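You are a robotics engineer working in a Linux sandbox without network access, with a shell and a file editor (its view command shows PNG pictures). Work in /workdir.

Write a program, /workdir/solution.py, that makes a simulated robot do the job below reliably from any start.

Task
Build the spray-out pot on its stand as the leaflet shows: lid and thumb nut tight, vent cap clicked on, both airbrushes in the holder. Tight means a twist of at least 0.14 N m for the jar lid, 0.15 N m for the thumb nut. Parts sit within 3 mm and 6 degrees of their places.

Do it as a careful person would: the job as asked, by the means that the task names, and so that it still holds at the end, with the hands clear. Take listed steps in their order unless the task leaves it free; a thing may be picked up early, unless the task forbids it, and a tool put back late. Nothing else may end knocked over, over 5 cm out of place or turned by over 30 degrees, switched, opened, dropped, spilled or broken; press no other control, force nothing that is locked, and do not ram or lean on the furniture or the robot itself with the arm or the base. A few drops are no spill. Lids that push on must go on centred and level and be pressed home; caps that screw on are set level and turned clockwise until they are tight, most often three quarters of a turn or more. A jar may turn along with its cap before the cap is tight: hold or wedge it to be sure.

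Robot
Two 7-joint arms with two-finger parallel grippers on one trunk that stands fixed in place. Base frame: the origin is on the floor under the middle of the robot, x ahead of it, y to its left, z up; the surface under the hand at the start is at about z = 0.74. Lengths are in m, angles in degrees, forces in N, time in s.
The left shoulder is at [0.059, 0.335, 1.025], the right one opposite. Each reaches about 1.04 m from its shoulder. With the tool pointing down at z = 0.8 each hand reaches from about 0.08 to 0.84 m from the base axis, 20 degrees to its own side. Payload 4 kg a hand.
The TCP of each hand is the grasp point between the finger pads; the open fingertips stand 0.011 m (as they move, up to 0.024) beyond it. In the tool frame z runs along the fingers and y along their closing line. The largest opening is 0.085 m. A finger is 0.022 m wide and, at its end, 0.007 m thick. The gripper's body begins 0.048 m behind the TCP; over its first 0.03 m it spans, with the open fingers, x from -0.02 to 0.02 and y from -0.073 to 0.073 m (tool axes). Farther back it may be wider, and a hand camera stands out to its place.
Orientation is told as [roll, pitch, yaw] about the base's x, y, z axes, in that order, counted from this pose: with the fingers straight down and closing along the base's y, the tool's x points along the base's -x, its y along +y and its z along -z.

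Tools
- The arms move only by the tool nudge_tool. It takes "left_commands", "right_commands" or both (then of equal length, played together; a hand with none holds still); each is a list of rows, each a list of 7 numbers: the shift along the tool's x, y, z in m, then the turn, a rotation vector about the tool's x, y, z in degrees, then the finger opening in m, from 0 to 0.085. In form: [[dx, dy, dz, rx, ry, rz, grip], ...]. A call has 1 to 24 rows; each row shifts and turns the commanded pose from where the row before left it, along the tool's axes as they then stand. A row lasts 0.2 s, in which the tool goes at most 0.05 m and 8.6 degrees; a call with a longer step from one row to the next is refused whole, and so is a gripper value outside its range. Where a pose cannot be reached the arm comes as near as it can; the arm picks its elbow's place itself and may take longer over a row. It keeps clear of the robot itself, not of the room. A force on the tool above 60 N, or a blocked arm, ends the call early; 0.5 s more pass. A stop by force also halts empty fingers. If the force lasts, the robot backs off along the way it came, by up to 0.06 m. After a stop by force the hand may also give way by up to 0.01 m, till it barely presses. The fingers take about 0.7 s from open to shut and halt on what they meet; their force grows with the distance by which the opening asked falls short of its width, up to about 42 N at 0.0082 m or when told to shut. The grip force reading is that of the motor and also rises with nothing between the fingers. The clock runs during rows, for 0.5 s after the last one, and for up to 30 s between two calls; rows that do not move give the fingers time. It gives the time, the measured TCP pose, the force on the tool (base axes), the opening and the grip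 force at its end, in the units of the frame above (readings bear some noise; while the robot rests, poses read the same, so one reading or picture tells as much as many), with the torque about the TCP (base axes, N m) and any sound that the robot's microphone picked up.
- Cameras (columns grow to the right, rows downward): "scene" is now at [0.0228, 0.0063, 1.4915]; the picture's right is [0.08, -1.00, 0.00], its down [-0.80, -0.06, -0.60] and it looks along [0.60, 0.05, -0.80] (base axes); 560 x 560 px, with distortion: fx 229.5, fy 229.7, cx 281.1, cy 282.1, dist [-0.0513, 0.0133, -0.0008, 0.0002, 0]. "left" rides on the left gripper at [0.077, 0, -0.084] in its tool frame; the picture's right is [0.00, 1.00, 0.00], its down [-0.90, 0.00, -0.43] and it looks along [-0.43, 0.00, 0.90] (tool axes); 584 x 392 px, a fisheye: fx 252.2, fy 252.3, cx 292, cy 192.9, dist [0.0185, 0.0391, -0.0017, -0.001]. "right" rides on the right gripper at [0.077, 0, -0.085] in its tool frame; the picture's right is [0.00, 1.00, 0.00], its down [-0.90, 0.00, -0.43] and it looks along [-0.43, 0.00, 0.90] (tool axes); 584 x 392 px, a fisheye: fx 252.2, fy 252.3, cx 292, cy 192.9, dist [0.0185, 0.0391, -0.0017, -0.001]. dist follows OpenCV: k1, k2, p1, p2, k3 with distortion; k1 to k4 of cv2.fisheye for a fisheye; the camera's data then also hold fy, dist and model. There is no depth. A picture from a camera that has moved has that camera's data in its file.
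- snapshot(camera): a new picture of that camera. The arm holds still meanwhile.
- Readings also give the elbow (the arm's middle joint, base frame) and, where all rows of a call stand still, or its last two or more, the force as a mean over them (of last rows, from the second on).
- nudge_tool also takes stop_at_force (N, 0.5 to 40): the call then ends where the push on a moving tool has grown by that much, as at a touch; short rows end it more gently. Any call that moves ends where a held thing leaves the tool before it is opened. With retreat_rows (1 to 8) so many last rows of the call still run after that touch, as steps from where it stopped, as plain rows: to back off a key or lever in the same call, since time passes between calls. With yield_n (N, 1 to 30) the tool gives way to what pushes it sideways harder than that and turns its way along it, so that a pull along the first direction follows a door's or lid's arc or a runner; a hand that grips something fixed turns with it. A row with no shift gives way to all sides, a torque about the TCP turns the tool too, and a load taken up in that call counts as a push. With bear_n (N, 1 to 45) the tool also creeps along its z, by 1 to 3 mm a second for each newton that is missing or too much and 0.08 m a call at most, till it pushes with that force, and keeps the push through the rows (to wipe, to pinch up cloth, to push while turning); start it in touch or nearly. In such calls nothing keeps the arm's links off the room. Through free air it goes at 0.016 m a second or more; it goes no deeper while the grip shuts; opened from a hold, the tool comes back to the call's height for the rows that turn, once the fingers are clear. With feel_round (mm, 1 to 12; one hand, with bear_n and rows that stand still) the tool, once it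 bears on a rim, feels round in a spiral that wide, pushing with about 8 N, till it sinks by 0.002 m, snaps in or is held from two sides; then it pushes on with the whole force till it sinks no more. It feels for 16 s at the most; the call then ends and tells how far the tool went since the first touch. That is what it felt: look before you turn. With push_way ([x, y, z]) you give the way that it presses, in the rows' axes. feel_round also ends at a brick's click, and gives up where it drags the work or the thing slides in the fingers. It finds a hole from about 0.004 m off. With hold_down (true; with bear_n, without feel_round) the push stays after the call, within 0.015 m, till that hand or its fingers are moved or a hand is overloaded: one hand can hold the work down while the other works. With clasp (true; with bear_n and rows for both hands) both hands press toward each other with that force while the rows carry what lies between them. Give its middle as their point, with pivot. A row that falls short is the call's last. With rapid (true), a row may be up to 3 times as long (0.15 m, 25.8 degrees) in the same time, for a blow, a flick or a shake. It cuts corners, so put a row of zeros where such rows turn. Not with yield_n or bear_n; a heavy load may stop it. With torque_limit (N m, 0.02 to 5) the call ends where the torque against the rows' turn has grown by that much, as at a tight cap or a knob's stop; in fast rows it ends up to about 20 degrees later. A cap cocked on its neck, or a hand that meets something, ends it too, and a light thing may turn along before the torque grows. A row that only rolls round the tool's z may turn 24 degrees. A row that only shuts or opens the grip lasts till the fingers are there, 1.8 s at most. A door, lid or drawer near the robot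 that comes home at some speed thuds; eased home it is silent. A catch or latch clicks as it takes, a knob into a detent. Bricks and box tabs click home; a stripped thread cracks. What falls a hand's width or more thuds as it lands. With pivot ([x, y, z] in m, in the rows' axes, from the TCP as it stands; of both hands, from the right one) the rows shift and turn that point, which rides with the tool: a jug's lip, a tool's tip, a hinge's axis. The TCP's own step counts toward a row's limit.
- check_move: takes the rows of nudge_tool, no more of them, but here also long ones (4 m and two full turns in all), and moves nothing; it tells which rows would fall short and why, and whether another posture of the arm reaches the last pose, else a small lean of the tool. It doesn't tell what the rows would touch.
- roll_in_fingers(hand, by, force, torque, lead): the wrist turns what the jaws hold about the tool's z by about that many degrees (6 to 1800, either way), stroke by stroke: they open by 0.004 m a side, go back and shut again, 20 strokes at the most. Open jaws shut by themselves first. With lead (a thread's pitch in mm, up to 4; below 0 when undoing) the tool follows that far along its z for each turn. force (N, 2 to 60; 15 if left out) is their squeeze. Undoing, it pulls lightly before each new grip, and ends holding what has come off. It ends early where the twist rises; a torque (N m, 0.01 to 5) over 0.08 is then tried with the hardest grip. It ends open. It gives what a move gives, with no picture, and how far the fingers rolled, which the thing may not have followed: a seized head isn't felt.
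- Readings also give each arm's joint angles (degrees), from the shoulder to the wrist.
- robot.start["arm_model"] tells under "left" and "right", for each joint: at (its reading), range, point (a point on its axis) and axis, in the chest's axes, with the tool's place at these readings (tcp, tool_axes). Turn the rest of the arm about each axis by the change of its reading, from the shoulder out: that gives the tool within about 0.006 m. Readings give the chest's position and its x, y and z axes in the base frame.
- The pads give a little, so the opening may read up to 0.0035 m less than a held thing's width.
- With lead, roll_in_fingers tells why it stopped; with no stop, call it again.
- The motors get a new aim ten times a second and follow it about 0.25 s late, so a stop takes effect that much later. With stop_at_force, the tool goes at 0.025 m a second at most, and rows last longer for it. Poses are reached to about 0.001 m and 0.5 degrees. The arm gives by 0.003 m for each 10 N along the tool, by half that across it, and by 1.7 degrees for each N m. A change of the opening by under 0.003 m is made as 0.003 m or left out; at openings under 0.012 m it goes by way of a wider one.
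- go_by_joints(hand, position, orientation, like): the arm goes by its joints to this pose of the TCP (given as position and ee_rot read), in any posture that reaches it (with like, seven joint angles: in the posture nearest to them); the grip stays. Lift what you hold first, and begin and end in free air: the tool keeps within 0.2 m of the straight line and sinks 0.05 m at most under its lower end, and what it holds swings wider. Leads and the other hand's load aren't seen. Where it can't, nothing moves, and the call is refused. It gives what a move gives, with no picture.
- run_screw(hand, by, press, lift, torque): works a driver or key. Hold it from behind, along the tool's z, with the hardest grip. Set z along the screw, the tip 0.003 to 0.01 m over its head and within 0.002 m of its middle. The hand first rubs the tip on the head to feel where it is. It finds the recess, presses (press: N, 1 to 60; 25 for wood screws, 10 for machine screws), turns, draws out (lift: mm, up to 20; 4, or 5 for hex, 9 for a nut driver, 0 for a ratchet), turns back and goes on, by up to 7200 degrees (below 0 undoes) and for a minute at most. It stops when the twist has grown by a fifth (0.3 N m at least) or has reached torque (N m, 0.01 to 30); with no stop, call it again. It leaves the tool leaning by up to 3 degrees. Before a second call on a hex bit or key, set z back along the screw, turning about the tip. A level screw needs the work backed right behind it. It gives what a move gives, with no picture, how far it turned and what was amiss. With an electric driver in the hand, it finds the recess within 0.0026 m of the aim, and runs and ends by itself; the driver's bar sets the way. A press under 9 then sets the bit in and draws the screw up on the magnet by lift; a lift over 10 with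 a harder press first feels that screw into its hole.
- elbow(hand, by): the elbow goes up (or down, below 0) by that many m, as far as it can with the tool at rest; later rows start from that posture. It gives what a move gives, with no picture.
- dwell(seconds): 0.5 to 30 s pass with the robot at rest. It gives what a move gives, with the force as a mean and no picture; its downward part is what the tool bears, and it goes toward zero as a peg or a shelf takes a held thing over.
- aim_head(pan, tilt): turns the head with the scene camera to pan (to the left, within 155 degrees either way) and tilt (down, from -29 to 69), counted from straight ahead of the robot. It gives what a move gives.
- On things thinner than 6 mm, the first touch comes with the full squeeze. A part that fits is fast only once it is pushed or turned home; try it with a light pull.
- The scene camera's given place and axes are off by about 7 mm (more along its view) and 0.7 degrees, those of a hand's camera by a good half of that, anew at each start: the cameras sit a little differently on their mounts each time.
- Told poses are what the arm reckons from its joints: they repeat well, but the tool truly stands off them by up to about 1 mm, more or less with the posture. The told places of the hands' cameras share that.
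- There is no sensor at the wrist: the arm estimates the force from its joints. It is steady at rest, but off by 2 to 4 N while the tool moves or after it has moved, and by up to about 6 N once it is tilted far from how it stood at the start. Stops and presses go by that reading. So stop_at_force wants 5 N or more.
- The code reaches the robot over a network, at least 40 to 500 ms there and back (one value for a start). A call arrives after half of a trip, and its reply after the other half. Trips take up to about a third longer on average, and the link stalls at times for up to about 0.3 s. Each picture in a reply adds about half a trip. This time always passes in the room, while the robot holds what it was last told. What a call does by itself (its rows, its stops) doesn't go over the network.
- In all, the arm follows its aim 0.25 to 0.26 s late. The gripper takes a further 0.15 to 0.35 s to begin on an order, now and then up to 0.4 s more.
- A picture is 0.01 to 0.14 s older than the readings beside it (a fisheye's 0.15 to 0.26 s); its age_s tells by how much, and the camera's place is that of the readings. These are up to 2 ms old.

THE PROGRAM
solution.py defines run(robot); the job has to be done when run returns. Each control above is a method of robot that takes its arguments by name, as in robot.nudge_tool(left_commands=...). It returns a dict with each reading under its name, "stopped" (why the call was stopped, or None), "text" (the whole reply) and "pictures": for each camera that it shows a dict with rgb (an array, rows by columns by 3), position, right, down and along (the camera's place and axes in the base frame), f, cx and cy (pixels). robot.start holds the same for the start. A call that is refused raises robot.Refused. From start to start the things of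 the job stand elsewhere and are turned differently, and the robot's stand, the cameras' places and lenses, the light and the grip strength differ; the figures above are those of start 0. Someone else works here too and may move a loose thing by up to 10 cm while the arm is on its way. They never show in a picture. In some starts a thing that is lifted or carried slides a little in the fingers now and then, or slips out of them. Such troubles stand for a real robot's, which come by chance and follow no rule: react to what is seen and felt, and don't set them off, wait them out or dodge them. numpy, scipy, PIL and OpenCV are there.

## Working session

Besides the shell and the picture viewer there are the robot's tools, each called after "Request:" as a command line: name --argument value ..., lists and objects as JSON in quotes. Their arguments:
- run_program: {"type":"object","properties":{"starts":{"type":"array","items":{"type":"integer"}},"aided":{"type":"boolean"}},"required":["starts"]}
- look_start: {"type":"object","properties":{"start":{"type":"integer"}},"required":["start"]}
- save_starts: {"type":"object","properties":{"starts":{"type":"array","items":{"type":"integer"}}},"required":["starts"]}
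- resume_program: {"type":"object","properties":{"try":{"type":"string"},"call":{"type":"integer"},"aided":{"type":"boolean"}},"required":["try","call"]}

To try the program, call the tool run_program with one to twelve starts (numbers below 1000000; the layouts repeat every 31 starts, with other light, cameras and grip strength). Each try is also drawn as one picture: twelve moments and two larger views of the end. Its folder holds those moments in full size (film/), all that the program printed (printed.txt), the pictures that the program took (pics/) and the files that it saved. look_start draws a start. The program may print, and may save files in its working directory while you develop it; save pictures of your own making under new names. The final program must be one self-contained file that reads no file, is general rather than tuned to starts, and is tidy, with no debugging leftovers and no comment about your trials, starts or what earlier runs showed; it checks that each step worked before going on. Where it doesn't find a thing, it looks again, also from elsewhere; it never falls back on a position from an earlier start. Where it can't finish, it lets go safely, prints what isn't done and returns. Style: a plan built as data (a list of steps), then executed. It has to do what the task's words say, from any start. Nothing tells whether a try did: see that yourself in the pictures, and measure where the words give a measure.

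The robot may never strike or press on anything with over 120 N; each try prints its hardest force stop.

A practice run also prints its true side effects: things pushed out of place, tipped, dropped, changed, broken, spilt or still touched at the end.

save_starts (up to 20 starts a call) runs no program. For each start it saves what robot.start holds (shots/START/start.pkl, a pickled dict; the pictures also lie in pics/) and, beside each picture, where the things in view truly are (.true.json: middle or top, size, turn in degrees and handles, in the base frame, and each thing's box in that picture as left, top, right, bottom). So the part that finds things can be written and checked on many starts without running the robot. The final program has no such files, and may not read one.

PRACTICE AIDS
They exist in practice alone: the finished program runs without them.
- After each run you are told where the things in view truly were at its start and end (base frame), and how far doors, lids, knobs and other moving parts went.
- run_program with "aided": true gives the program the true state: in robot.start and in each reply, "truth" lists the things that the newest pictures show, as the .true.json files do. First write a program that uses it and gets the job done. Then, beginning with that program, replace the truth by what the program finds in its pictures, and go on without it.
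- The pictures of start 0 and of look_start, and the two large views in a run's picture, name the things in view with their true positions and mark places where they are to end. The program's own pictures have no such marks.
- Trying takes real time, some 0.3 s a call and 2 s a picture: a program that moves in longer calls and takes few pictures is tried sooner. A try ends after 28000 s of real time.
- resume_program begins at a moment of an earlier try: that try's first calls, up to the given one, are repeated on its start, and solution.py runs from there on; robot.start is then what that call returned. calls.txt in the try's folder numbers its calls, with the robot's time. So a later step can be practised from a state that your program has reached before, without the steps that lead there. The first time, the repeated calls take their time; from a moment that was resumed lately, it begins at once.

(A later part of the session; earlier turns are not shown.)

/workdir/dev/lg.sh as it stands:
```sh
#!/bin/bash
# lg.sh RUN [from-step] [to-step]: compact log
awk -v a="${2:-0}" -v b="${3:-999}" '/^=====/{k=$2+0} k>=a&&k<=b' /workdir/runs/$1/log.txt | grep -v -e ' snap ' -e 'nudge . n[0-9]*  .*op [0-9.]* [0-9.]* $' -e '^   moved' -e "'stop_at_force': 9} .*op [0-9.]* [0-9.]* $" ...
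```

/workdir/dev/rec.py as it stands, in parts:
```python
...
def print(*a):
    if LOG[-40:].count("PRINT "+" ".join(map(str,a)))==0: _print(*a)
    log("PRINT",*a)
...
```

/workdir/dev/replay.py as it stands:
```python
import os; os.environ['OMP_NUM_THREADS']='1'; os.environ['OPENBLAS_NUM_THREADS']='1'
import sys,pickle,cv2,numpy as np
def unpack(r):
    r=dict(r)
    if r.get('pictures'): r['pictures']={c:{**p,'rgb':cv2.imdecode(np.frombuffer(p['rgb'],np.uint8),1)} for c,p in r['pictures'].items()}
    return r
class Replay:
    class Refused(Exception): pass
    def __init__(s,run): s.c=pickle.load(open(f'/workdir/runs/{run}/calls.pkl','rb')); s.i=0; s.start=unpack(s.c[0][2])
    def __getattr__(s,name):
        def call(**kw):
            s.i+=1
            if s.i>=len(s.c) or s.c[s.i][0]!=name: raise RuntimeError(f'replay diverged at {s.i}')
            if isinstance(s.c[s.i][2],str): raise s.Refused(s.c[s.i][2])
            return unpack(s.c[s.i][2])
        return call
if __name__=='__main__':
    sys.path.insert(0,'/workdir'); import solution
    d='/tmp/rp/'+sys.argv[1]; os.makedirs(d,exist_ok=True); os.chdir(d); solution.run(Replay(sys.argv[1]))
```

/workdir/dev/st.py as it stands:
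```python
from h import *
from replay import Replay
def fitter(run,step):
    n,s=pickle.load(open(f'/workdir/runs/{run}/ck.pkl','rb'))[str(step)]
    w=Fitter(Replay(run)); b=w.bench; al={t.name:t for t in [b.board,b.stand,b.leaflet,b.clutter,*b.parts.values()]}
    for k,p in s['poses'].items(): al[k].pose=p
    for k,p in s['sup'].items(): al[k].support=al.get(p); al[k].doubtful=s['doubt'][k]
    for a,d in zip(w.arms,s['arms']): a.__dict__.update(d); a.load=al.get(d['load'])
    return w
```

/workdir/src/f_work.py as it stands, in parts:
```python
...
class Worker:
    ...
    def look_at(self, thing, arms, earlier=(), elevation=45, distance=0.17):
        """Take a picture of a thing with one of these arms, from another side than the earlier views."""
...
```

```bash
cd /workdir/dev; cat > d1.py <<'E'
from st import *
w=fitter('025_start10','99'); b=w.bench; p=b.parts['splash guard']; print(p.pose, p.centre, p.doubtful)
for a in w.arms: print(a.aim, a.load, a.opening)
w.travel=lambda *a:None; w.look=lambda a:a.name
try: print(w.look_at(p,w.arms,[],70,.26))
except Trouble as e: print(e)
E
python3 d1.py; W=200 bash lg.sh 025_start10 2 2 | head -30
```

```text
[[ 0.508  -0.8613 -0.0031  0.5638]
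 [ 0.8613  0.508   0.0003  0.1118]
 [ 0.0013 -0.0028  1.      0.8394]
 [ 0.      0.      0.      1.    ]] [0.5638 0.1118 0.8585] False
[[ 0.2119  0.8613  0.4617  0.5567]
 [ 0.3643 -0.508   0.7805  0.0999]
 [ 0.9069  0.0028 -0.4214  0.8893]
 [ 0.      0.      0.      1.    ]] Part(name='splash guard', shape=<h.Shape object at 0x7f9bef556b50>, pose=array([[ 0.508 , -0.8613, -0.0031,  0.5638],
       [ 0.8613,  0.508 ,  0.0003,  0.1118],
       [ 0.0013, -0.0028,  1.    ,  0.8394],
       [ 0.    ,  0.    ,  0.    ,  1.    ]]), seen_from=0.48, period=0, grips=[Grip(width=16, floor=29.7, azimuths=(0, 15, 30, 45, 60, 75, 90, 105, 120, 135, 150, 165, 180, 195, 210, 225, 240, 255, 270, 285, 300, 315, 330, 345), pitches=(0, 12, -12, 24, -24, 36, 50, 65, 80, 95), cost=0.0, base=array([[1., 0., 0., 0.],
       [0., 1., 0., 0.],
       [0., 0., 1., 0.],
       [0., 0., 0., 1.]])), Grip(width=30, floor=5, azimuths=(0, 15, 30, 45, 60, 75, 90, 105, 120, 135, 150, 165, 180, 195, 210, 225, 240, 255, 270, 285, 300, 315, 330, 345), pitches=(0, 12, -12, 24, -24, 36, 50, 65, 80, 95), cost=4, base=array([[1., 0., 0., 0.],
       [0., 1., 0., 0.],
       [0., 0., 1., 0.],
       [0., 0., 0., 1.]]))], rough_grips=[Grip(width=30, floor=-3, azimuths=(0, 180), pitches=(0,), cost=2.5, base=array([[1.   , 0.   , 0.   , 0.   ],
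       [0.   , 1.   , 0.   , 0.   ],
       [0.   , 0.   , 1.   , 0.008],
       [0.   , 0.   , 0.   , 1.   ]])), Grip(width=30, floor=-3, azimuths=(0, 180), pitches=(0,), cost=2.5, base=array([[ 0.9659,  0.    ,  0.2588,  0.    ],
       [ 0.    ,  1.    ,  0.    ,  0.    ],
       [-0.2588,  0.    ,  0.9659,  0.008 ],
       [ 0.    ,  0.    ,  0.    ,  1.    ]])), Grip(width=30, floor=-3, azimuths=(0, 180), pitches=(0,), cost=2.5, base=array([[ 0.866,  0.   ,  0.5  ,  0.   ],
       [ 0.   ,  1.   ,  0.   ,  0.   ],
       [-0.5  ,  0.   ,  0.866,  0.008],
       [ 0.   ,  0.   ,  0.   ,  1.   ]])), Grip(width=30, floor=-3, azimuths=(0, 180), pitches=(0,), cost=2.5, base=array([[ 0.7071,  0.    ,  0.7071,  0.    ],
       [ 0.    ,  1.    ,  0.    ,  0.    ],
       [-0.7071,  0.    ,  0.7071,  0.008 ],
       [ 0.    ,  0.    ,  0.    ,  1.    ]])), Grip(width=30, floor=-3, azimuths=(0, 180), pitches=(0,), cost=2.5, base=array([[ 0.5  ,  0.   ,  0.866,  0.   ],
       [ 0.   ,  1.   ,  0.   ,  0.   ],
       [-0.866,  0.   ,  0.5  ,  0.008],
       [ 0.   ,  0.   ,  0.   ,  1.   ]])), Grip(width=30, floor=-3, azimuths=(0, 180), pitches=(0,), cost=2.5, base=array([[ 0.2588,  0.    ,  0.9659,  0.    ],
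       [ 0.    ,  1.    ,  0.    ,  0.    ],
       [-0.9659,  0.    ,  0.2588,  0.008 ],
       [ 0.    ,  0.    ,  0.    ,  1.    ]])), Grip(width=30, floor=-3, azimuths=(0, 180), pitches=(0,), cost=2.5, base=array([[ 0.   ,  0.   ,  1.   ,  0.   ],
       [ 0.   ,  1.   ,  0.   ,  0.   ],
       [-1.   ,  0.   ,  0.   ,  0.008],
       [ 0.   ,  0.   ,  0.   ,  1.   ]])), Grip(width=30, floor=-3, azimuths=(0, 180), pitches=(0,), cost=2.5, base=array([[-0.2588,  0.    ,  0.9659,  0.    ],
       [ 0.    ,  1.    ,  0.    ,  0.    ],
       [-0.9659,  0.    , -0.2588,  0.008 ],
       [ 0.    ,  0.    ,  0.    ,  1.    ]])), Grip(width=30, floor=-3, azimuths=(0, 180), pitches=(0,), cost=2.5, base=array([[-0.5  ,  0.   ,  0.866,  0.   ],
       [ 0.   ,  1.   ,  0.   ,  0.   ],
       [-0.866,  0.   , -0.5  ,  0.008],
       [ 0.   ,  0.   ,  0.   ,  1.   ]])), Grip(width=30, floor=-3, azimuths=(0, 180), pitches=(0,), cost=2.5, base=array([[-0.7071,  0.    ,  0.7071,  0.    ],
       [ 0.    ,  1.    ,  0.    ,  0.    ],
       [-0.7071,  0.    , -0.7071,  0.008 ],
       [ 0.    ,  0.    ,  0.    ,  1.    ]])), Grip(width=30, floor=-3, azimuths=(0, 180), pitches=(0,), cost=2.5, base=array([[-0.866,  0.   ,  0.5  ,  0.   ],
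       [ 0.   ,  1.   ,  0.   ,  0.   ],
       [-0.5  ,  0.   , -0.866,  0.008],
       [ 0.   ,  0.   ,  0.   ,  1.   ]])), Grip(width=30, floor=-3, azimuths=(0, 180), pitches=(0,), cost=2.5, base=array([[-0.9659,  0.    ,  0.2588,  0.    ],
       [ 0.    ,  1.    ,  0.    ,  0.    ],
       [-0.2588,  0.    , -0.9659,  0.008 ],
       [ 0.    ,  0.    ,  0.    ,  1.    ]])), Grip(width=30, floor=-3, azimuths=(0, 180), pitches=(0,), cost=2.5, base=array([[-1.   ,  0.   ,  0.   ,  0.   ],
       [ 0.   ,  1.   ,  0.   ,  0.   ],
       [-0.   ,  0.   , -1.   ,  0.008],
       [ 0.   ,  0.   ,  0.   ,  1.   ]])), Grip(width=30, floor=-3, azimuths=(0, 180), pitches=(0,), cost=2.5, base=array([[-0.9659,  0.    , -0.2588,  0.    ],
       [ 0.    ,  1.    ,  0.    ,  0.    ],
       [ 0.2588,  0.    , -0.9659,  0.008 ],
       [ 0.    ,  0.    ,  0.    ,  1.    ]])), Grip(width=30, floor=-3, azimuths=(0, 180), pitches=(0,), cost=2.5, base=array([[-0.866,  0.   , -0.5  ,  0.   ],
       [ 0.   ,  1.   ,  0.   ,  0.   ],
       [ 0.5  ,  0.   , -0.866,  0.008],
       [ 0.   ,  0.   ,  0.   ,  1.   ]])), Grip(width=30, floor=-3, azimuths=(0, 180), pitches=(0,), cost=2.5, base=array([[-0.7071,  0.    , -0.7071,  0.    ],
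       [ 0.    ,  1.    ,  0.    ,  0.    ],
       [ 0.7071,  0.    , -0.7071,  0.008 ],
       [ 0.    ,  0.    ,  0.    ,  1.    ]])), Grip(width=30, floor=-3, azimuths=(0, 180), pitches=(0,), cost=2.5, base=array([[-0.5  ,  0.   , -0.866,  0.   ],
       [ 0.   ,  1.   ,  0.   ,  0.   ],
       [ 0.866,  0.   , -0.5  ,  0.008],
       [ 0.   ,  0.   ,  0.   ,  1.   ]])), Grip(width=30, floor=-3, azimuths=(0, 180), pitches=(0,), cost=2.5, base=array([[-0.2588,  0.    , -0.9659,  0.    ],
       [ 0.    ,  1.    ,  0.    ,  0.    ],
       [ 0.9659,  0.    , -0.2588,  0.008 ],
       [ 0.    ,  0.    ,  0.    ,  1.    ]])), Grip(width=30, floor=-3, azimuths=(0, 180), pitches=(0,), cost=2.5, base=array([[-0.   ,  0.   , -1.   ,  0.   ],
       [ 0.   ,  1.   ,  0.   ,  0.   ],
       [ 1.   ,  0.   , -0.   ,  0.008],
       [ 0.   ,  0.   ,  0.   ,  1.   ]])), Grip(width=30, floor=-3, azimuths=(0, 180), pitches=(0,), cost=2.5, base=array([[ 0.2588,  0.    , -0.9659,  0.    ],
       [ 0.    ,  1.    ,  0.    ,  0.    ],
       [ 0.9659,  0.    ,  0.2588,  0.008 ],
       [ 0.    ,  0.    ,  0.    ,  1.    ]])), Grip(width=30, floor=-3, azimuths=(0, 180), pitches=(0,), cost=2.5, base=array([[ 0.5  ,  0.   , -0.866,  0.   ],
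       [ 0.   ,  1.   ,  0.   ,  0.   ],
       [ 0.866,  0.   ,  0.5  ,  0.008],
       [ 0.   ,  0.   ,  0.   ,  1.   ]])), Grip(width=30, floor=-3, azimuths=(0, 180), pitches=(0,), cost=2.5, base=array([[ 0.7071,  0.    , -0.7071,  0.    ],
       [ 0.    ,  1.    ,  0.    ,  0.    ],
       [ 0.7071,  0.    ,  0.7071,  0.008 ],
       [ 0.    ,  0.    ,  0.    ,  1.    ]])), Grip(width=30, floor=-3, azimuths=(0, 180), pitches=(0,), cost=2.5, base=array([[ 0.866,  0.   , -0.5  ,  0.   ],
       [ 0.   ,  1.   ,  0.   ,  0.   ],
       [ 0.5  ,  0.   ,  0.866,  0.008],
       [ 0.   ,  0.   ,  0.   ,  1.   ]])), Grip(width=30, floor=-3, azimuths=(0, 180), pitches=(0,), cost=2.5, base=array([[ 0.9659,  0.    , -0.2588,  0.    ],
       [ 0.    ,  1.    ,  0.    ,  0.    ],
       [ 0.2588,  0.    ,  0.9659,  0.008 ],
       [ 0.    ,  0.    ,  0.    ,  1.    ]])), Grip(width=30, floor=-9, azimuths=(0, 180), pitches=(0,), cost=1.5, base=array([[1.   , 0.   , 0.   , 0.   ],
       [0.   , 1.   , 0.   , 0.   ],
       [0.   , 0.   , 1.   , 0.008],
       [0.   , 0.   , 0.   , 1.   ]])), Grip(width=30, floor=-9, azimuths=(0, 180), pitches=(0,), cost=1.5, base=array([[ 0.9659,  0.    ,  0.2588,  0.    ],
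       [ 0.    ,  1.    ,  0.    ,  0.    ],
       [-0.2588,  0.    ,  0.9659,  0.008 ],
       [ 0.    ,  0.    ,  0.    ,  1.    ]])), Grip(width=30, floor=-9, azimuths=(0, 180), pitches=(0,), cost=1.5, base=array([[ 0.866,  0.   ,  0.5  ,  0.   ],
       [ 0.   ,  1.   ,  0.   ,  0.   ],
       [-0.5  ,  0.   ,  0.866,  0.008],
       [ 0.   ,  0.   ,  0.   ,  1.   ]])), Grip(width=30, floor=-9, azimuths=(0, 180), pitches=(0,), cost=1.5, base=array([[ 0.7071,  0.    ,  0.7071,  0.    ],
       [ 0.    ,  1.    ,  0.    ,  0.    ],
       [-0.7071,  0.    ,  0.7071,  0.008 ],
       [ 0.    ,  0.    ,  0.    ,  1.    ]])), Grip(width=30, floor=-9, azimuths=(0, 180), pitches=(0,), cost=1.5, base=array([[ 0.5  ,  0.   ,  0.866,  0.   ],
       [ 0.   ,  1.   ,  0.   ,  0.   ],
       [-0.866,  0.   ,  0.5  ,  0.008],
       [ 0.   ,  0.   ,  0.   ,  1.   ]])), Grip(width=30, floor=-9, azimuths=(0, 180), pitches=(0,), cost=1.5, base=array([[ 0.2588,  0.    ,  0.9659,  0.    ],
       [ 0.    ,  1.    ,  0.    ,  0.    ],
       [-0.9659,  0.    ,  0.2588,  0.008 ],
       [ 0.    ,  0.    ,  0.    ,  1.    ]])), Grip(width=30, floor=-9, azimuths=(0, 180), pitches=(0,), cost=1.5, base=array([[ 0.   ,  0.   ,  1.   ,  0.   ],
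       [ 0.   ,  1.   ,  0.   ,  0.   ],
       [-1.   ,  0.   ,  0.   ,  0.008],
       [ 0.   ,  0.   ,  0.   ,  1.   ]])), Grip(width=30, floor=-9, azimuths=(0, 180), pitches=(0,), cost=1.5, base=array([[-0.2588,  0.    ,  0.9659,  0.    ],
       [ 0.    ,  1.    ,  0.    ,  0.    ],
       [-0.9659,  0.    , -0.2588,  0.008 ],
       [ 0.    ,  0.    ,  0.    ,  1.    ]])), Grip(width=30, floor=-9, azimuths=(0, 180), pitches=(0,), cost=1.5, base=array([[-0.5  ,  0.   ,  0.866,  0.   ],
       [ 0.   ,  1.   ,  0.   ,  0.   ],
       [-0.866,  0.   , -0.5  ,  0.008],
       [ 0.   ,  0.   ,  0.   ,  1.   ]])), Grip(width=30, floor=-9, azimuths=(0, 180), pitches=(0,), cost=1.5, base=array([[-0.7071,  0.    ,  0.7071,  0.    ],
       [ 0.    ,  1.    ,  0.    ,  0.    ],
       [-0.7071,  0.    , -0.7071,  0.008 ],
       [ 0.    ,  0.    ,  0.    ,  1.    ]])), Grip(width=30, floor=-9, azimuths=(0, 180), pitches=(0,), cost=1.5, base=array([[-0.866,  0.   ,  0.5  ,  0.   ],
       [ 0.   ,  1.   ,  0.   ,  0.   ],
       [-0.5  ,  0.   , -0.866,  0.008],
       [ 0.   ,  0.   ,  0.   ,  1.   ]])), Grip(width=30, floor=-9, azimuths=(0, 180), pitches=(0,), cost=1.5, base=array([[-0.9659,  0.    ,  0.2588,  0.    ],
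       [ 0.    ,  1.    ,  0.    ,  0.    ],
       [-0.2588,  0.    , -0.9659,  0.008 ],
       [ 0.    ,  0.    ,  0.    ,  1.    ]])), Grip(width=30, floor=-9, azimuths=(0, 180), pitches=(0,), cost=1.5, base=array([[-1.   ,  0.   ,  0.   ,  0.   ],
       [ 0.   ,  1.   ,  0.   ,  0.   ],
       [-0.   ,  0.   , -1.   ,  0.008],
       [ 0.   ,  0.   ,  0.   ,  1.   ]])), Grip(width=30, floor=-9, azimuths=(0, 180), pitches=(0,), cost=1.5, base=array([[-0.9659,  0.    , -0.2588,  0.    ],
       [ 0.    ,  1.    ,  0.    ,  0.    ],
       [ 0.2588,  0.    , -0.9659,  0.008 ],
       [ 0.    ,  0.    ,  0.    ,  1.    ]])), Grip(width=30, floor=-9, azimuths=(0, 180), pitches=(0,), cost=1.5, base=array([[-0.866,  0.   , -0.5  ,  0.   ],
       [ 0.   ,  1.   ,  0.   ,  0.   ],
       [ 0.5  ,  0.   , -0.866,  0.008],
       [ 0.   ,  0.   ,  0.   ,  1.   ]])), Grip(width=30, floor=-9, azimuths=(0, 180), pitches=(0,), cost=1.5, base=array([[-0.7071,  0.    , -0.7071,  0.    ],
       [ 0.    ,  1.    ,  0.    ,  0.    ],
       [ 0.7071,  0.    , -0.7071,  0.008 ],
       [ 0.    ,  0.    ,  0.    ,  1.    ]])), Grip(width=30, floor=-9, azimuths=(0, 180), pitches=(0,), cost=1.5, base=array([[-0.5  ,  0.   , -0.866,  0.   ],
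       [ 0.   ,  1.   ,  0.   ,  0.   ],
       [ 0.866,  0.   , -0.5  ,  0.008],
       [ 0.   ,  0.   ,  0.   ,  1.   ]])), Grip(width=30, floor=-9, azimuths=(0, 180), pitches=(0,), cost=1.5, base=array([[-0.2588,  0.    , -0.9659,  0.    ],
       [ 0.    ,  1.    ,  0.    ,  0.    ],
       [ 0.9659,  0.    , -0.2588,  0.008 ],
       [ 0.    ,  0.    ,  0.    ,  1.    ]])), Grip(width=30, floor=-9, azimuths=(0, 180), pitches=(0,), cost=1.5, base=array([[-0.   ,  0.   , -1.   ,  0.   ],
       [ 0.   ,  1.   ,  0.   ,  0.   ],
       [ 1.   ,  0.   , -0.   ,  0.008],
       [ 0.   ,  0.   ,  0.   ,  1.   ]])), Grip(width=30, floor=-9, azimuths=(0, 180), pitches=(0,), cost=1.5, base=array([[ 0.2588,  0.    , -0.9659,  0.    ],
       [ 0.    ,  1.    ,  0.    ,  0.    ],
       [ 0.9659,  0.    ,  0.2588,  0.008 ],
       [ 0.    ,  0.    ,  0.    ,  1.    ]])), Grip(width=30, floor=-9, azimuths=(0, 180), pitches=(0,), cost=1.5, base=array([[ 0.5  ,  0.   , -0.866,  0.   ],
       [ 0.   ,  1.   ,  0.   ,  0.   ],
       [ 0.866,  0.   ,  0.5  ,  0.008],
       [ 0.   ,  0.   ,  0.   ,  1.   ]])), Grip(width=30, floor=-9, azimuths=(0, 180), pitches=(0,), cost=1.5, base=array([[ 0.7071,  0.    , -0.7071,  0.    ],
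       [ 0.    ,  1.    ,  0.    ,  0.    ],
       [ 0.7071,  0.    ,  0.7071,  0.008 ],
       [ 0.    ,  0.    ,  0.    ,  1.    ]])), Grip(width=30, floor=-9, azimuths=(0, 180), pitches=(0,), cost=1.5, base=array([[ 0.866,  0.   , -0.5  ,  0.   ],
       [ 0.   ,  1.   ,  0.   ,  0.   ],
       [ 0.5  ,  0.   ,  0.866,  0.008],
       [ 0.   ,  0.   ,  0.   ,  1.   ]])), Grip(width=30, floor=-9, azimuths=(0, 180), pitches=(0,), cost=1.5, base=array([[ 0.9659,  0.    , -0.2588,  0.    ],
       [ 0.    ,  1.    ,  0.    ,  0.    ],
       [ 0.2588,  0.    ,  0.9659,  0.008 ],
       [ 0.    ,  0.    ,  0.    ,  1.    ]])), Grip(width=30, floor=-3, azimuths=(0, 180), pitches=(0,), cost=2.5, base=array([[ 0.866, -0.5  ,  0.   ,  0.   ],
       [ 0.5  ,  0.866,  0.   ,  0.   ],
       [ 0.   ,  0.   ,  1.   ,  0.008],
       [ 0.   ,  0.   ,  0.   ,  1.   ]])), Grip(width=30, floor=-3, azimuths=(0, 180), pitches=(0,), cost=2.5, base=array([[ 0.8365, -0.5   ,  0.2241,  0.    ],
       [ 0.483 ,  0.866 ,  0.1294,  0.    ],
       [-0.2588,  0.    ,  0.9659,  0.008 ],
       [ 0.    ,  0.    ,  0.    ,  1.    ]])), Grip(width=30, floor=-3, azimuths=(0, 180), pitches=(0,), cost=2.5, base=array([[ 0.75 , -0.5  ,  0.433,  0.   ],
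       [ 0.433,  0.866,  0.25 ,  0.   ],
       [-0.5  ,  0.   ,  0.866,  0.008],
       [ 0.   ,  0.   ,  0.   ,  1.   ]])), Grip(width=30, floor=-3, azimuths=(0, 180), pitches=(0,), cost=2.5, base=array([[ 0.6124, -0.5   ,  0.6124,  0.    ],
       [ 0.3536,  0.866 ,  0.3536,  0.    ],
       [-0.7071,  0.    ,  0.7071,  0.008 ],
       [ 0.    ,  0.    ,  0.    ,  1.    ]])), Grip(width=30, floor=-3, azimuths=(0, 180), pitches=(0,), cost=2.5, base=array([[ 0.433, -0.5  ,  0.75 ,  0.   ],
       [ 0.25 ,  0.866,  0.433,  0.   ],
       [-0.866,  0.   ,  0.5  ,  0.008],
       [ 0.   ,  0.   ,  0.   ,  1.   ]])), Grip(width=30, floor=-3, azimuths=(0, 180), pitches=(0,), cost=2.5, base=array([[ 0.2241, -0.5   ,  0.8365,  0.    ],
       [ 0.1294,  0.866 ,  0.483 ,  0.    ],
       [-0.9659,  0.    ,  0.2588,  0.008 ],
       [ 0.    ,  0.    ,  0.    ,  1.    ]])), Grip(width=30, floor=-3, azimuths=(0, 180), pitches=(0,), cost=2.5, base=array([[ 0.   , -0.5  ,  0.866,  0.   ],
       [ 0.   ,  0.866,  0.5  ,  0.   ],
       [-1.   ,  0.   ,  0.   ,  0.008],
       [ 0.   ,  0.   ,  0.   ,  1.   ]])), Grip(width=30, floor=-3, azimuths=(0, 180), pitches=(0,), cost=2.5, base=array([[-0.2241, -0.5   ,  0.8365,  0.    ],
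       [-0.1294,  0.866 ,  0.483 ,  0.    ],
< truncated lines 184-2456 >
...    [ 0.   ,  0.   ,  0.   ,  1.   ]])), Grip(width=49, floor=-9, azimuths=(0, 180), pitches=(0,), cost=1.5, base=array([[-0.3536, -0.866 ,  0.3536,  0.    ],
       [ 0.6124, -0.5   , -0.6124,  0.    ],
       [ 0.7071,  0.    ,  0.7071,  0.027 ],
       [ 0.    ,  0.    ,  0.    ,  1.    ]])), Grip(width=49, floor=-9, azimuths=(0, 180), pitches=(0,), cost=1.5, base=array([[-0.433, -0.866,  0.25 ,  0.   ],
       [ 0.75 , -0.5  , -0.433,  0.   ],
       [ 0.5  ,  0.   ,  0.866,  0.027],
       [ 0.   ,  0.   ,  0.   ,  1.   ]])), Grip(width=49, floor=-9, azimuths=(0, 180), pitches=(0,), cost=1.5, base=array([[-0.483 , -0.866 ,  0.1294,  0.    ],
       [ 0.8365, -0.5   , -0.2241,  0.    ],
       [ 0.2588,  0.    ,  0.9659,  0.027 ],
       [ 0.    ,  0.    ,  0.    ,  1.    ]])), Grip(width=49, floor=-3, azimuths=(0, 180), pitches=(0,), cost=2.5, base=array([[-0.866, -0.5  ,  0.   ,  0.   ],
       [ 0.5  , -0.866,  0.   ,  0.   ],
       [ 0.   ,  0.   ,  1.   ,  0.027],
       [ 0.   ,  0.   ,  0.   ,  1.   ]])), Grip(width=49, floor=-3, azimuths=(0, 180), pitches=(0,), cost=2.5, base=array([[-0.8365, -0.5   , -0.2241,  0.    ],
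       [ 0.483 , -0.866 ,  0.1294,  0.    ],
       [-0.2588,  0.    ,  0.9659,  0.027 ],
       [ 0.    ,  0.    ,  0.    ,  1.    ]])), Grip(width=49, floor=-3, azimuths=(0, 180), pitches=(0,), cost=2.5, base=array([[-0.75 , -0.5  , -0.433,  0.   ],
       [ 0.433, -0.866,  0.25 ,  0.   ],
       [-0.5  ,  0.   ,  0.866,  0.027],
       [ 0.   ,  0.   ,  0.   ,  1.   ]])), Grip(width=49, floor=-3, azimuths=(0, 180), pitches=(0,), cost=2.5, base=array([[-0.6124, -0.5   , -0.6124,  0.    ],
       [ 0.3536, -0.866 ,  0.3536,  0.    ],
       [-0.7071,  0.    ,  0.7071,  0.027 ],
       [ 0.    ,  0.    ,  0.    ,  1.    ]])), Grip(width=49, floor=-3, azimuths=(0, 180), pitches=(0,), cost=2.5, base=array([[-0.433, -0.5  , -0.75 ,  0.   ],
       [ 0.25 , -0.866,  0.433,  0.   ],
       [-0.866,  0.   ,  0.5  ,  0.027],
       [ 0.   ,  0.   ,  0.   ,  1.   ]])), Grip(width=49, floor=-3, azimuths=(0, 180), pitches=(0,), cost=2.5, base=array([[-0.2241, -0.5   , -0.8365,  0.    ],
       [ 0.1294, -0.866 ,  0.483 ,  0.    ],
       [-0.9659,  0.    ,  0.2588,  0.027 ],
       [ 0.    ,  0.    ,  0.    ,  1.    ]])), Grip(width=49, floor=-3, azimuths=(0, 180), pitches=(0,), cost=2.5, base=array([[-0.   , -0.5  , -0.866,  0.   ],
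       [ 0.   , -0.866,  0.5  ,  0.   ],
       [-1.   ,  0.   ,  0.   ,  0.027],
       [ 0.   ,  0.   ,  0.   ,  1.   ]])), Grip(width=49, floor=-3, azimuths=(0, 180), pitches=(0,), cost=2.5, base=array([[ 0.2241, -0.5   , -0.8365,  0.    ],
       [-0.1294, -0.866 ,  0.483 ,  0.    ],
       [-0.9659,  0.    , -0.2588,  0.027 ],
       [ 0.    ,  0.    ,  0.    ,  1.    ]])), Grip(width=49, floor=-3, azimuths=(0, 180), pitches=(0,), cost=2.5, base=array([[ 0.433, -0.5  , -0.75 ,  0.   ],
       [-0.25 , -0.866,  0.433,  0.   ],
       [-0.866,  0.   , -0.5  ,  0.027],
       [ 0.   ,  0.   ,  0.   ,  1.   ]])), Grip(width=49, floor=-3, azimuths=(0, 180), pitches=(0,), cost=2.5, base=array([[ 0.6124, -0.5   , -0.6124,  0.    ],
       [-0.3536, -0.866 ,  0.3536,  0.    ],
       [-0.7071,  0.    , -0.7071,  0.027 ],
       [ 0.    ,  0.    ,  0.    ,  1.    ]])), Grip(width=49, floor=-3, azimuths=(0, 180), pitches=(0,), cost=2.5, base=array([[ 0.75 , -0.5  , -0.433,  0.   ],
       [-0.433, -0.866,  0.25 ,  0.   ],
       [-0.5  ,  0.   , -0.866,  0.027],
       [ 0.   ,  0.   ,  0.   ,  1.   ]])), Grip(width=49, floor=-3, azimuths=(0, 180), pitches=(0,), cost=2.5, base=array([[ 0.8365, -0.5   , -0.2241,  0.    ],
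       [-0.483 , -0.866 ,  0.1294,  0.    ],
       [-0.2588,  0.    , -0.9659,  0.027 ],
       [ 0.    ,  0.    ,  0.    ,  1.    ]])), Grip(width=49, floor=-3, azimuths=(0, 180), pitches=(0,), cost=2.5, base=array([[ 0.866, -0.5  , -0.   ,  0.   ],
       [-0.5  , -0.866,  0.   ,  0.   ],
       [-0.   ,  0.   , -1.   ,  0.027],
       [ 0.   ,  0.   ,  0.   ,  1.   ]])), Grip(width=49, floor=-3, azimuths=(0, 180), pitches=(0,), cost=2.5, base=array([[ 0.8365, -0.5   ,  0.2241,  0.    ],
       [-0.483 , -0.866 , -0.1294,  0.    ],
       [ 0.2588,  0.    , -0.9659,  0.027 ],
       [ 0.    ,  0.    ,  0.    ,  1.    ]])), Grip(width=49, floor=-3, azimuths=(0, 180), pitches=(0,), cost=2.5, base=array([[ 0.75 , -0.5  ,  0.433,  0.   ],
       [-0.433, -0.866, -0.25 ,  0.   ],
       [ 0.5  ,  0.   , -0.866,  0.027],
       [ 0.   ,  0.   ,  0.   ,  1.   ]])), Grip(width=49, floor=-3, azimuths=(0, 180), pitches=(0,), cost=2.5, base=array([[ 0.6124, -0.5   ,  0.6124,  0.    ],
       [-0.3536, -0.866 , -0.3536,  0.    ],
       [ 0.7071,  0.    , -0.7071,  0.027 ],
       [ 0.    ,  0.    ,  0.    ,  1.    ]])), Grip(width=49, floor=-3, azimuths=(0, 180), pitches=(0,), cost=2.5, base=array([[ 0.433, -0.5  ,  0.75 ,  0.   ],
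       [-0.25 , -0.866, -0.433,  0.   ],
       [ 0.866,  0.   , -0.5  ,  0.027],
       [ 0.   ,  0.   ,  0.   ,  1.   ]])), Grip(width=49, floor=-3, azimuths=(0, 180), pitches=(0,), cost=2.5, base=array([[ 0.2241, -0.5   ,  0.8365,  0.    ],
       [-0.1294, -0.866 , -0.483 ,  0.    ],
       [ 0.9659,  0.    , -0.2588,  0.027 ],
       [ 0.    ,  0.    ,  0.    ,  1.    ]])), Grip(width=49, floor=-3, azimuths=(0, 180), pitches=(0,), cost=2.5, base=array([[ 0.   , -0.5  ,  0.866,  0.   ],
       [-0.   , -0.866, -0.5  ,  0.   ],
       [ 1.   ,  0.   , -0.   ,  0.027],
       [ 0.   ,  0.   ,  0.   ,  1.   ]])), Grip(width=49, floor=-3, azimuths=(0, 180), pitches=(0,), cost=2.5, base=array([[-0.2241, -0.5   ,  0.8365,  0.    ],
       [ 0.1294, -0.866 , -0.483 ,  0.    ],
       [ 0.9659,  0.    ,  0.2588,  0.027 ],
       [ 0.    ,  0.    ,  0.    ,  1.    ]])), Grip(width=49, floor=-3, azimuths=(0, 180), pitches=(0,), cost=2.5, base=array([[-0.433, -0.5  ,  0.75 ,  0.   ],
       [ 0.25 , -0.866, -0.433,  0.   ],
       [ 0.866,  0.   ,  0.5  ,  0.027],
       [ 0.   ,  0.   ,  0.   ,  1.   ]])), Grip(width=49, floor=-3, azimuths=(0, 180), pitches=(0,), cost=2.5, base=array([[-0.6124, -0.5   ,  0.6124,  0.    ],
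       [ 0.3536, -0.866 , -0.3536,  0.    ],
       [ 0.7071,  0.    ,  0.7071,  0.027 ],
       [ 0.    ,  0.    ,  0.    ,  1.    ]])), Grip(width=49, floor=-3, azimuths=(0, 180), pitches=(0,), cost=2.5, base=array([[-0.75 , -0.5  ,  0.433,  0.   ],
       [ 0.433, -0.866, -0.25 ,  0.   ],
       [ 0.5  ,  0.   ,  0.866,  0.027],
       [ 0.   ,  0.   ,  0.   ,  1.   ]])), Grip(width=49, floor=-3, azimuths=(0, 180), pitches=(0,), cost=2.5, base=array([[-0.8365, -0.5   ,  0.2241,  0.    ],
       [ 0.483 , -0.866 , -0.1294,  0.    ],
       [ 0.2588,  0.    ,  0.9659,  0.027 ],
       [ 0.    ,  0.    ,  0.    ,  1.    ]])), Grip(width=49, floor=-9, azimuths=(0, 180), pitches=(0,), cost=1.5, base=array([[-0.866, -0.5  ,  0.   ,  0.   ],
       [ 0.5  , -0.866,  0.   ,  0.   ],
       [ 0.   ,  0.   ,  1.   ,  0.027],
       [ 0.   ,  0.   ,  0.   ,  1.   ]])), Grip(width=49, floor=-9, azimuths=(0, 180), pitches=(0,), cost=1.5, base=array([[-0.8365, -0.5   , -0.2241,  0.    ],
       [ 0.483 , -0.866 ,  0.1294,  0.    ],
       [-0.2588,  0.    ,  0.9659,  0.027 ],
       [ 0.    ,  0.    ,  0.    ,  1.    ]])), Grip(width=49, floor=-9, azimuths=(0, 180), pitches=(0,), cost=1.5, base=array([[-0.75 , -0.5  , -0.433,  0.   ],
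       [ 0.433, -0.866,  0.25 ,  0.   ],
       [-0.5  ,  0.   ,  0.866,  0.027],
       [ 0.   ,  0.   ,  0.   ,  1.   ]])), Grip(width=49, floor=-9, azimuths=(0, 180), pitches=(0,), cost=1.5, base=array([[-0.6124, -0.5   , -0.6124,  0.    ],
       [ 0.3536, -0.866 ,  0.3536,  0.    ],
       [-0.7071,  0.    ,  0.7071,  0.027 ],
       [ 0.    ,  0.    ,  0.    ,  1.    ]])), Grip(width=49, floor=-9, azimuths=(0, 180), pitches=(0,), cost=1.5, base=array([[-0.433, -0.5  , -0.75 ,  0.   ],
       [ 0.25 , -0.866,  0.433,  0.   ],
       [-0.866,  0.   ,  0.5  ,  0.027],
       [ 0.   ,  0.   ,  0.   ,  1.   ]])), Grip(width=49, floor=-9, azimuths=(0, 180), pitches=(0,), cost=1.5, base=array([[-0.2241, -0.5   , -0.8365,  0.    ],
       [ 0.1294, -0.866 ,  0.483 ,  0.    ],
       [-0.9659,  0.    ,  0.2588,  0.027 ],
       [ 0.    ,  0.    ,  0.    ,  1.    ]])), Grip(width=49, floor=-9, azimuths=(0, 180), pitches=(0,), cost=1.5, base=array([[-0.   , -0.5  , -0.866,  0.   ],
       [ 0.   , -0.866,  0.5  ,  0.   ],
       [-1.   ,  0.   ,  0.   ,  0.027],
       [ 0.   ,  0.   ,  0.   ,  1.   ]])), Grip(width=49, floor=-9, azimuths=(0, 180), pitches=(0,), cost=1.5, base=array([[ 0.2241, -0.5   , -0.8365,  0.    ],
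       [-0.1294, -0.866 ,  0.483 ,  0.    ],
       [-0.9659,  0.    , -0.2588,  0.027 ],
       [ 0.    ,  0.    ,  0.    ,  1.    ]])), Grip(width=49, floor=-9, azimuths=(0, 180), pitches=(0,), cost=1.5, base=array([[ 0.433, -0.5  , -0.75 ,  0.   ],
       [-0.25 , -0.866,  0.433,  0.   ],
       [-0.866,  0.   , -0.5  ,  0.027],
       [ 0.   ,  0.   ,  0.   ,  1.   ]])), Grip(width=49, floor=-9, azimuths=(0, 180), pitches=(0,), cost=1.5, base=array([[ 0.6124, -0.5   , -0.6124,  0.    ],
       [-0.3536, -0.866 ,  0.3536,  0.    ],
       [-0.7071,  0.    , -0.7071,  0.027 ],
       [ 0.    ,  0.    ,  0.    ,  1.    ]])), Grip(width=49, floor=-9, azimuths=(0, 180), pitches=(0,), cost=1.5, base=array([[ 0.75 , -0.5  , -0.433,  0.   ],
       [-0.433, -0.866,  0.25 ,  0.   ],
       [-0.5  ,  0.   , -0.866,  0.027],
       [ 0.   ,  0.   ,  0.   ,  1.   ]])), Grip(width=49, floor=-9, azimuths=(0, 180), pitches=(0,), cost=1.5, base=array([[ 0.8365, -0.5   , -0.2241,  0.    ],
       [-0.483 , -0.866 ,  0.1294,  0.    ],
       [-0.2588,  0.    , -0.9659,  0.027 ],
       [ 0.    ,  0.    ,  0.    ,  1.    ]])), Grip(width=49, floor=-9, azimuths=(0, 180), pitches=(0,), cost=1.5, base=array([[ 0.866, -0.5  , -0.   ,  0.   ],
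       [-0.5  , -0.866,  0.   ,  0.   ],
       [-0.   ,  0.   , -1.   ,  0.027],
       [ 0.   ,  0.   ,  0.   ,  1.   ]])), Grip(width=49, floor=-9, azimuths=(0, 180), pitches=(0,), cost=1.5, base=array([[ 0.8365, -0.5   ,  0.2241,  0.    ],
       [-0.483 , -0.866 , -0.1294,  0.    ],
       [ 0.2588,  0.    , -0.9659,  0.027 ],
       [ 0.    ,  0.    ,  0.    ,  1.    ]])), Grip(width=49, floor=-9, azimuths=(0, 180), pitches=(0,), cost=1.5, base=array([[ 0.75 , -0.5  ,  0.433,  0.   ],
       [-0.433, -0.866, -0.25 ,  0.   ],
       [ 0.5  ,  0.   , -0.866,  0.027],
       [ 0.   ,  0.   ,  0.   ,  1.   ]])), Grip(width=49, floor=-9, azimuths=(0, 180), pitches=(0,), cost=1.5, base=array([[ 0.6124, -0.5   ,  0.6124,  0.    ],
       [-0.3536, -0.866 , -0.3536,  0.    ],
       [ 0.7071,  0.    , -0.7071,  0.027 ],
       [ 0.    ,  0.    ,  0.    ,  1.    ]])), Grip(width=49, floor=-9, azimuths=(0, 180), pitches=(0,), cost=1.5, base=array([[ 0.433, -0.5  ,  0.75 ,  0.   ],
       [-0.25 , -0.866, -0.433,  0.   ],
       [ 0.866,  0.   , -0.5  ,  0.027],
       [ 0.   ,  0.   ,  0.   ,  1.   ]])), Grip(width=49, floor=-9, azimuths=(0, 180), pitches=(0,), cost=1.5, base=array([[ 0.2241, -0.5   ,  0.8365,  0.    ],
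       [-0.1294, -0.866 , -0.483 ,  0.    ],
       [ 0.9659,  0.    , -0.2588,  0.027 ],
       [ 0.    ,  0.    ,  0.    ,  1.    ]])), Grip(width=49, floor=-9, azimuths=(0, 180), pitches=(0,), cost=1.5, base=array([[ 0.   , -0.5  ,  0.866,  0.   ],
       [-0.   , -0.866, -0.5  ,  0.   ],
       [ 1.   ,  0.   , -0.   ,  0.027],
       [ 0.   ,  0.   ,  0.   ,  1.   ]])), Grip(width=49, floor=-9, azimuths=(0, 180), pitches=(0,), cost=1.5, base=array([[-0.2241, -0.5   ,  0.8365,  0.    ],
       [ 0.1294, -0.866 , -0.483 ,  0.    ],
       [ 0.9659,  0.    ,  0.2588,  0.027 ],
       [ 0.    ,  0.    ,  0.    ,  1.    ]])), Grip(width=49, floor=-9, azimuths=(0, 180), pitches=(0,), cost=1.5, base=array([[-0.433, -0.5  ,  0.75 ,  0.   ],
       [ 0.25 , -0.866, -0.433,  0.   ],
       [ 0.866,  0.   ,  0.5  ,  0.027],
       [ 0.   ,  0.   ,  0.   ,  1.   ]])), Grip(width=49, floor=-9, azimuths=(0, 180), pitches=(0,), cost=1.5, base=array([[-0.6124, -0.5   ,  0.6124,  0.    ],
       [ 0.3536, -0.866 , -0.3536,  0.    ],
       [ 0.7071,  0.    ,  0.7071,  0.027 ],
       [ 0.    ,  0.    ,  0.    ,  1.    ]])), Grip(width=49, floor=-9, azimuths=(0, 180), pitches=(0,), cost=1.5, base=array([[-0.75 , -0.5  ,  0.433,  0.   ],
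       [ 0.433, -0.866, -0.25 ,  0.   ],
       [ 0.5  ,  0.   ,  0.866,  0.027],
       [ 0.   ,  0.   ,  0.   ,  1.   ]])), Grip(width=49, floor=-9, azimuths=(0, 180), pitches=(0,), cost=1.5, base=array([[-0.8365, -0.5   ,  0.2241,  0.    ],
       [ 0.483 , -0.866 , -0.1294,  0.    ],
       [ 0.2588,  0.    ,  0.9659,  0.027 ],
       [ 0.    ,  0.    ,  0.    ,  1.    ]]))], rests=[array([[1., 0., 0.],
       [0., 1., 0.],
       [0., 0., 1.]]), array([[ 0.3256,  0.    ,  0.9455],
       [ 0.    ,  1.    ,  0.    ],
       [-0.9455,  0.    ,  0.3256]]), array([[-0.8572,  0.    ,  0.515 ],
       [ 0.    ,  1.    ,  0.    ],
       [-0.515 ,  0.    , -0.8572]]), array([[-1.,  0.,  0.],
       [ 0.,  1.,  0.],
       [-0.,  0., -1.]])], stores=(), support=None, doubtful=np.False_) 0.0852
[[-0.3354  0.9421 -0.0034  0.4497]
 [ 0.942   0.3355  0.0043 -0.5008]
 [ 0.0052 -0.0017 -1.      1.0291]
 [ 0.      0.      0.      1.    ]] None 0.0852
left
===== 2 65 t 124.0
CHOOSE splash guard left cost 8.5 open 0.038 take-tilt 6 give-tilt 65 tool [-13.8   0.   49.9]
SHOWS ['pick'] splash guard True [0.76] [592.8 375.6 752.7] tilt 70.7 yaw 86.8 err [-0.2 -1.4 -0. ] true tilt 71 yaw 139.0
PRINT hang the splash guard into the jar: there is no view of the splash guard
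  #82 t157.0 nudge l n3 {'stop_at_force': 15} [0.5548, 0.0999, 0.8988] [0.2, 64.8, -119.8] F [0.8, -1.4, -0.4] op 0.0147 34.8 
CHOOSE splash guard left cost 2.5 open 0.000 take-tilt 65 give-tilt 65 tool [-13.8   0.   49.9]
PRINT hang the splash guard into the jar: there is no view of the splash guard
CHOOSE splash guard left cost 2.5 open 0.000 take-tilt 65 give-tilt 65 tool [-13.8   0.   49.9]
PRINT hang the splash guard into the jar: there is no view of the splash guard
CHOOSE splash guard left cost 2.5 open 0.000 take-tilt 65 give-tilt 65 tool [-13.8   0.   49.9]
PRINT hang the splash guard into the jar: there is no view of the splash guard
CHOOSE splash guard left cost 2.5 open 0.000 take-tilt 65 give-tilt 65 tool [-13.8   0.   49.9]
PRINT hang the splash guard into the jar: there is no view of the splash guard
CHOOSE splash guard left cost 2.5 open 0.000 take-tilt 65 give-tilt 65 tool [-13.8   0.   49.9]
PRINT hang the splash guard into the jar: there is no view of the splash guard
CHOOSE splash guard left cost 2.5 open 0.000 take-tilt 65 give-tilt 65 tool [-13.8   0.   49.9]
PRINT hang the splash guard into the jar: there is no view of the splash guard
CHOOSE splash guard left cost 2.5 open 0.000 take-tilt 65 give-tilt 65 tool [-13.8   0.   49.9]
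PRINT hang the splash guard into the jar: there is no view of the splash guard
PRINT FAILED hang the splash guard into the jar
```

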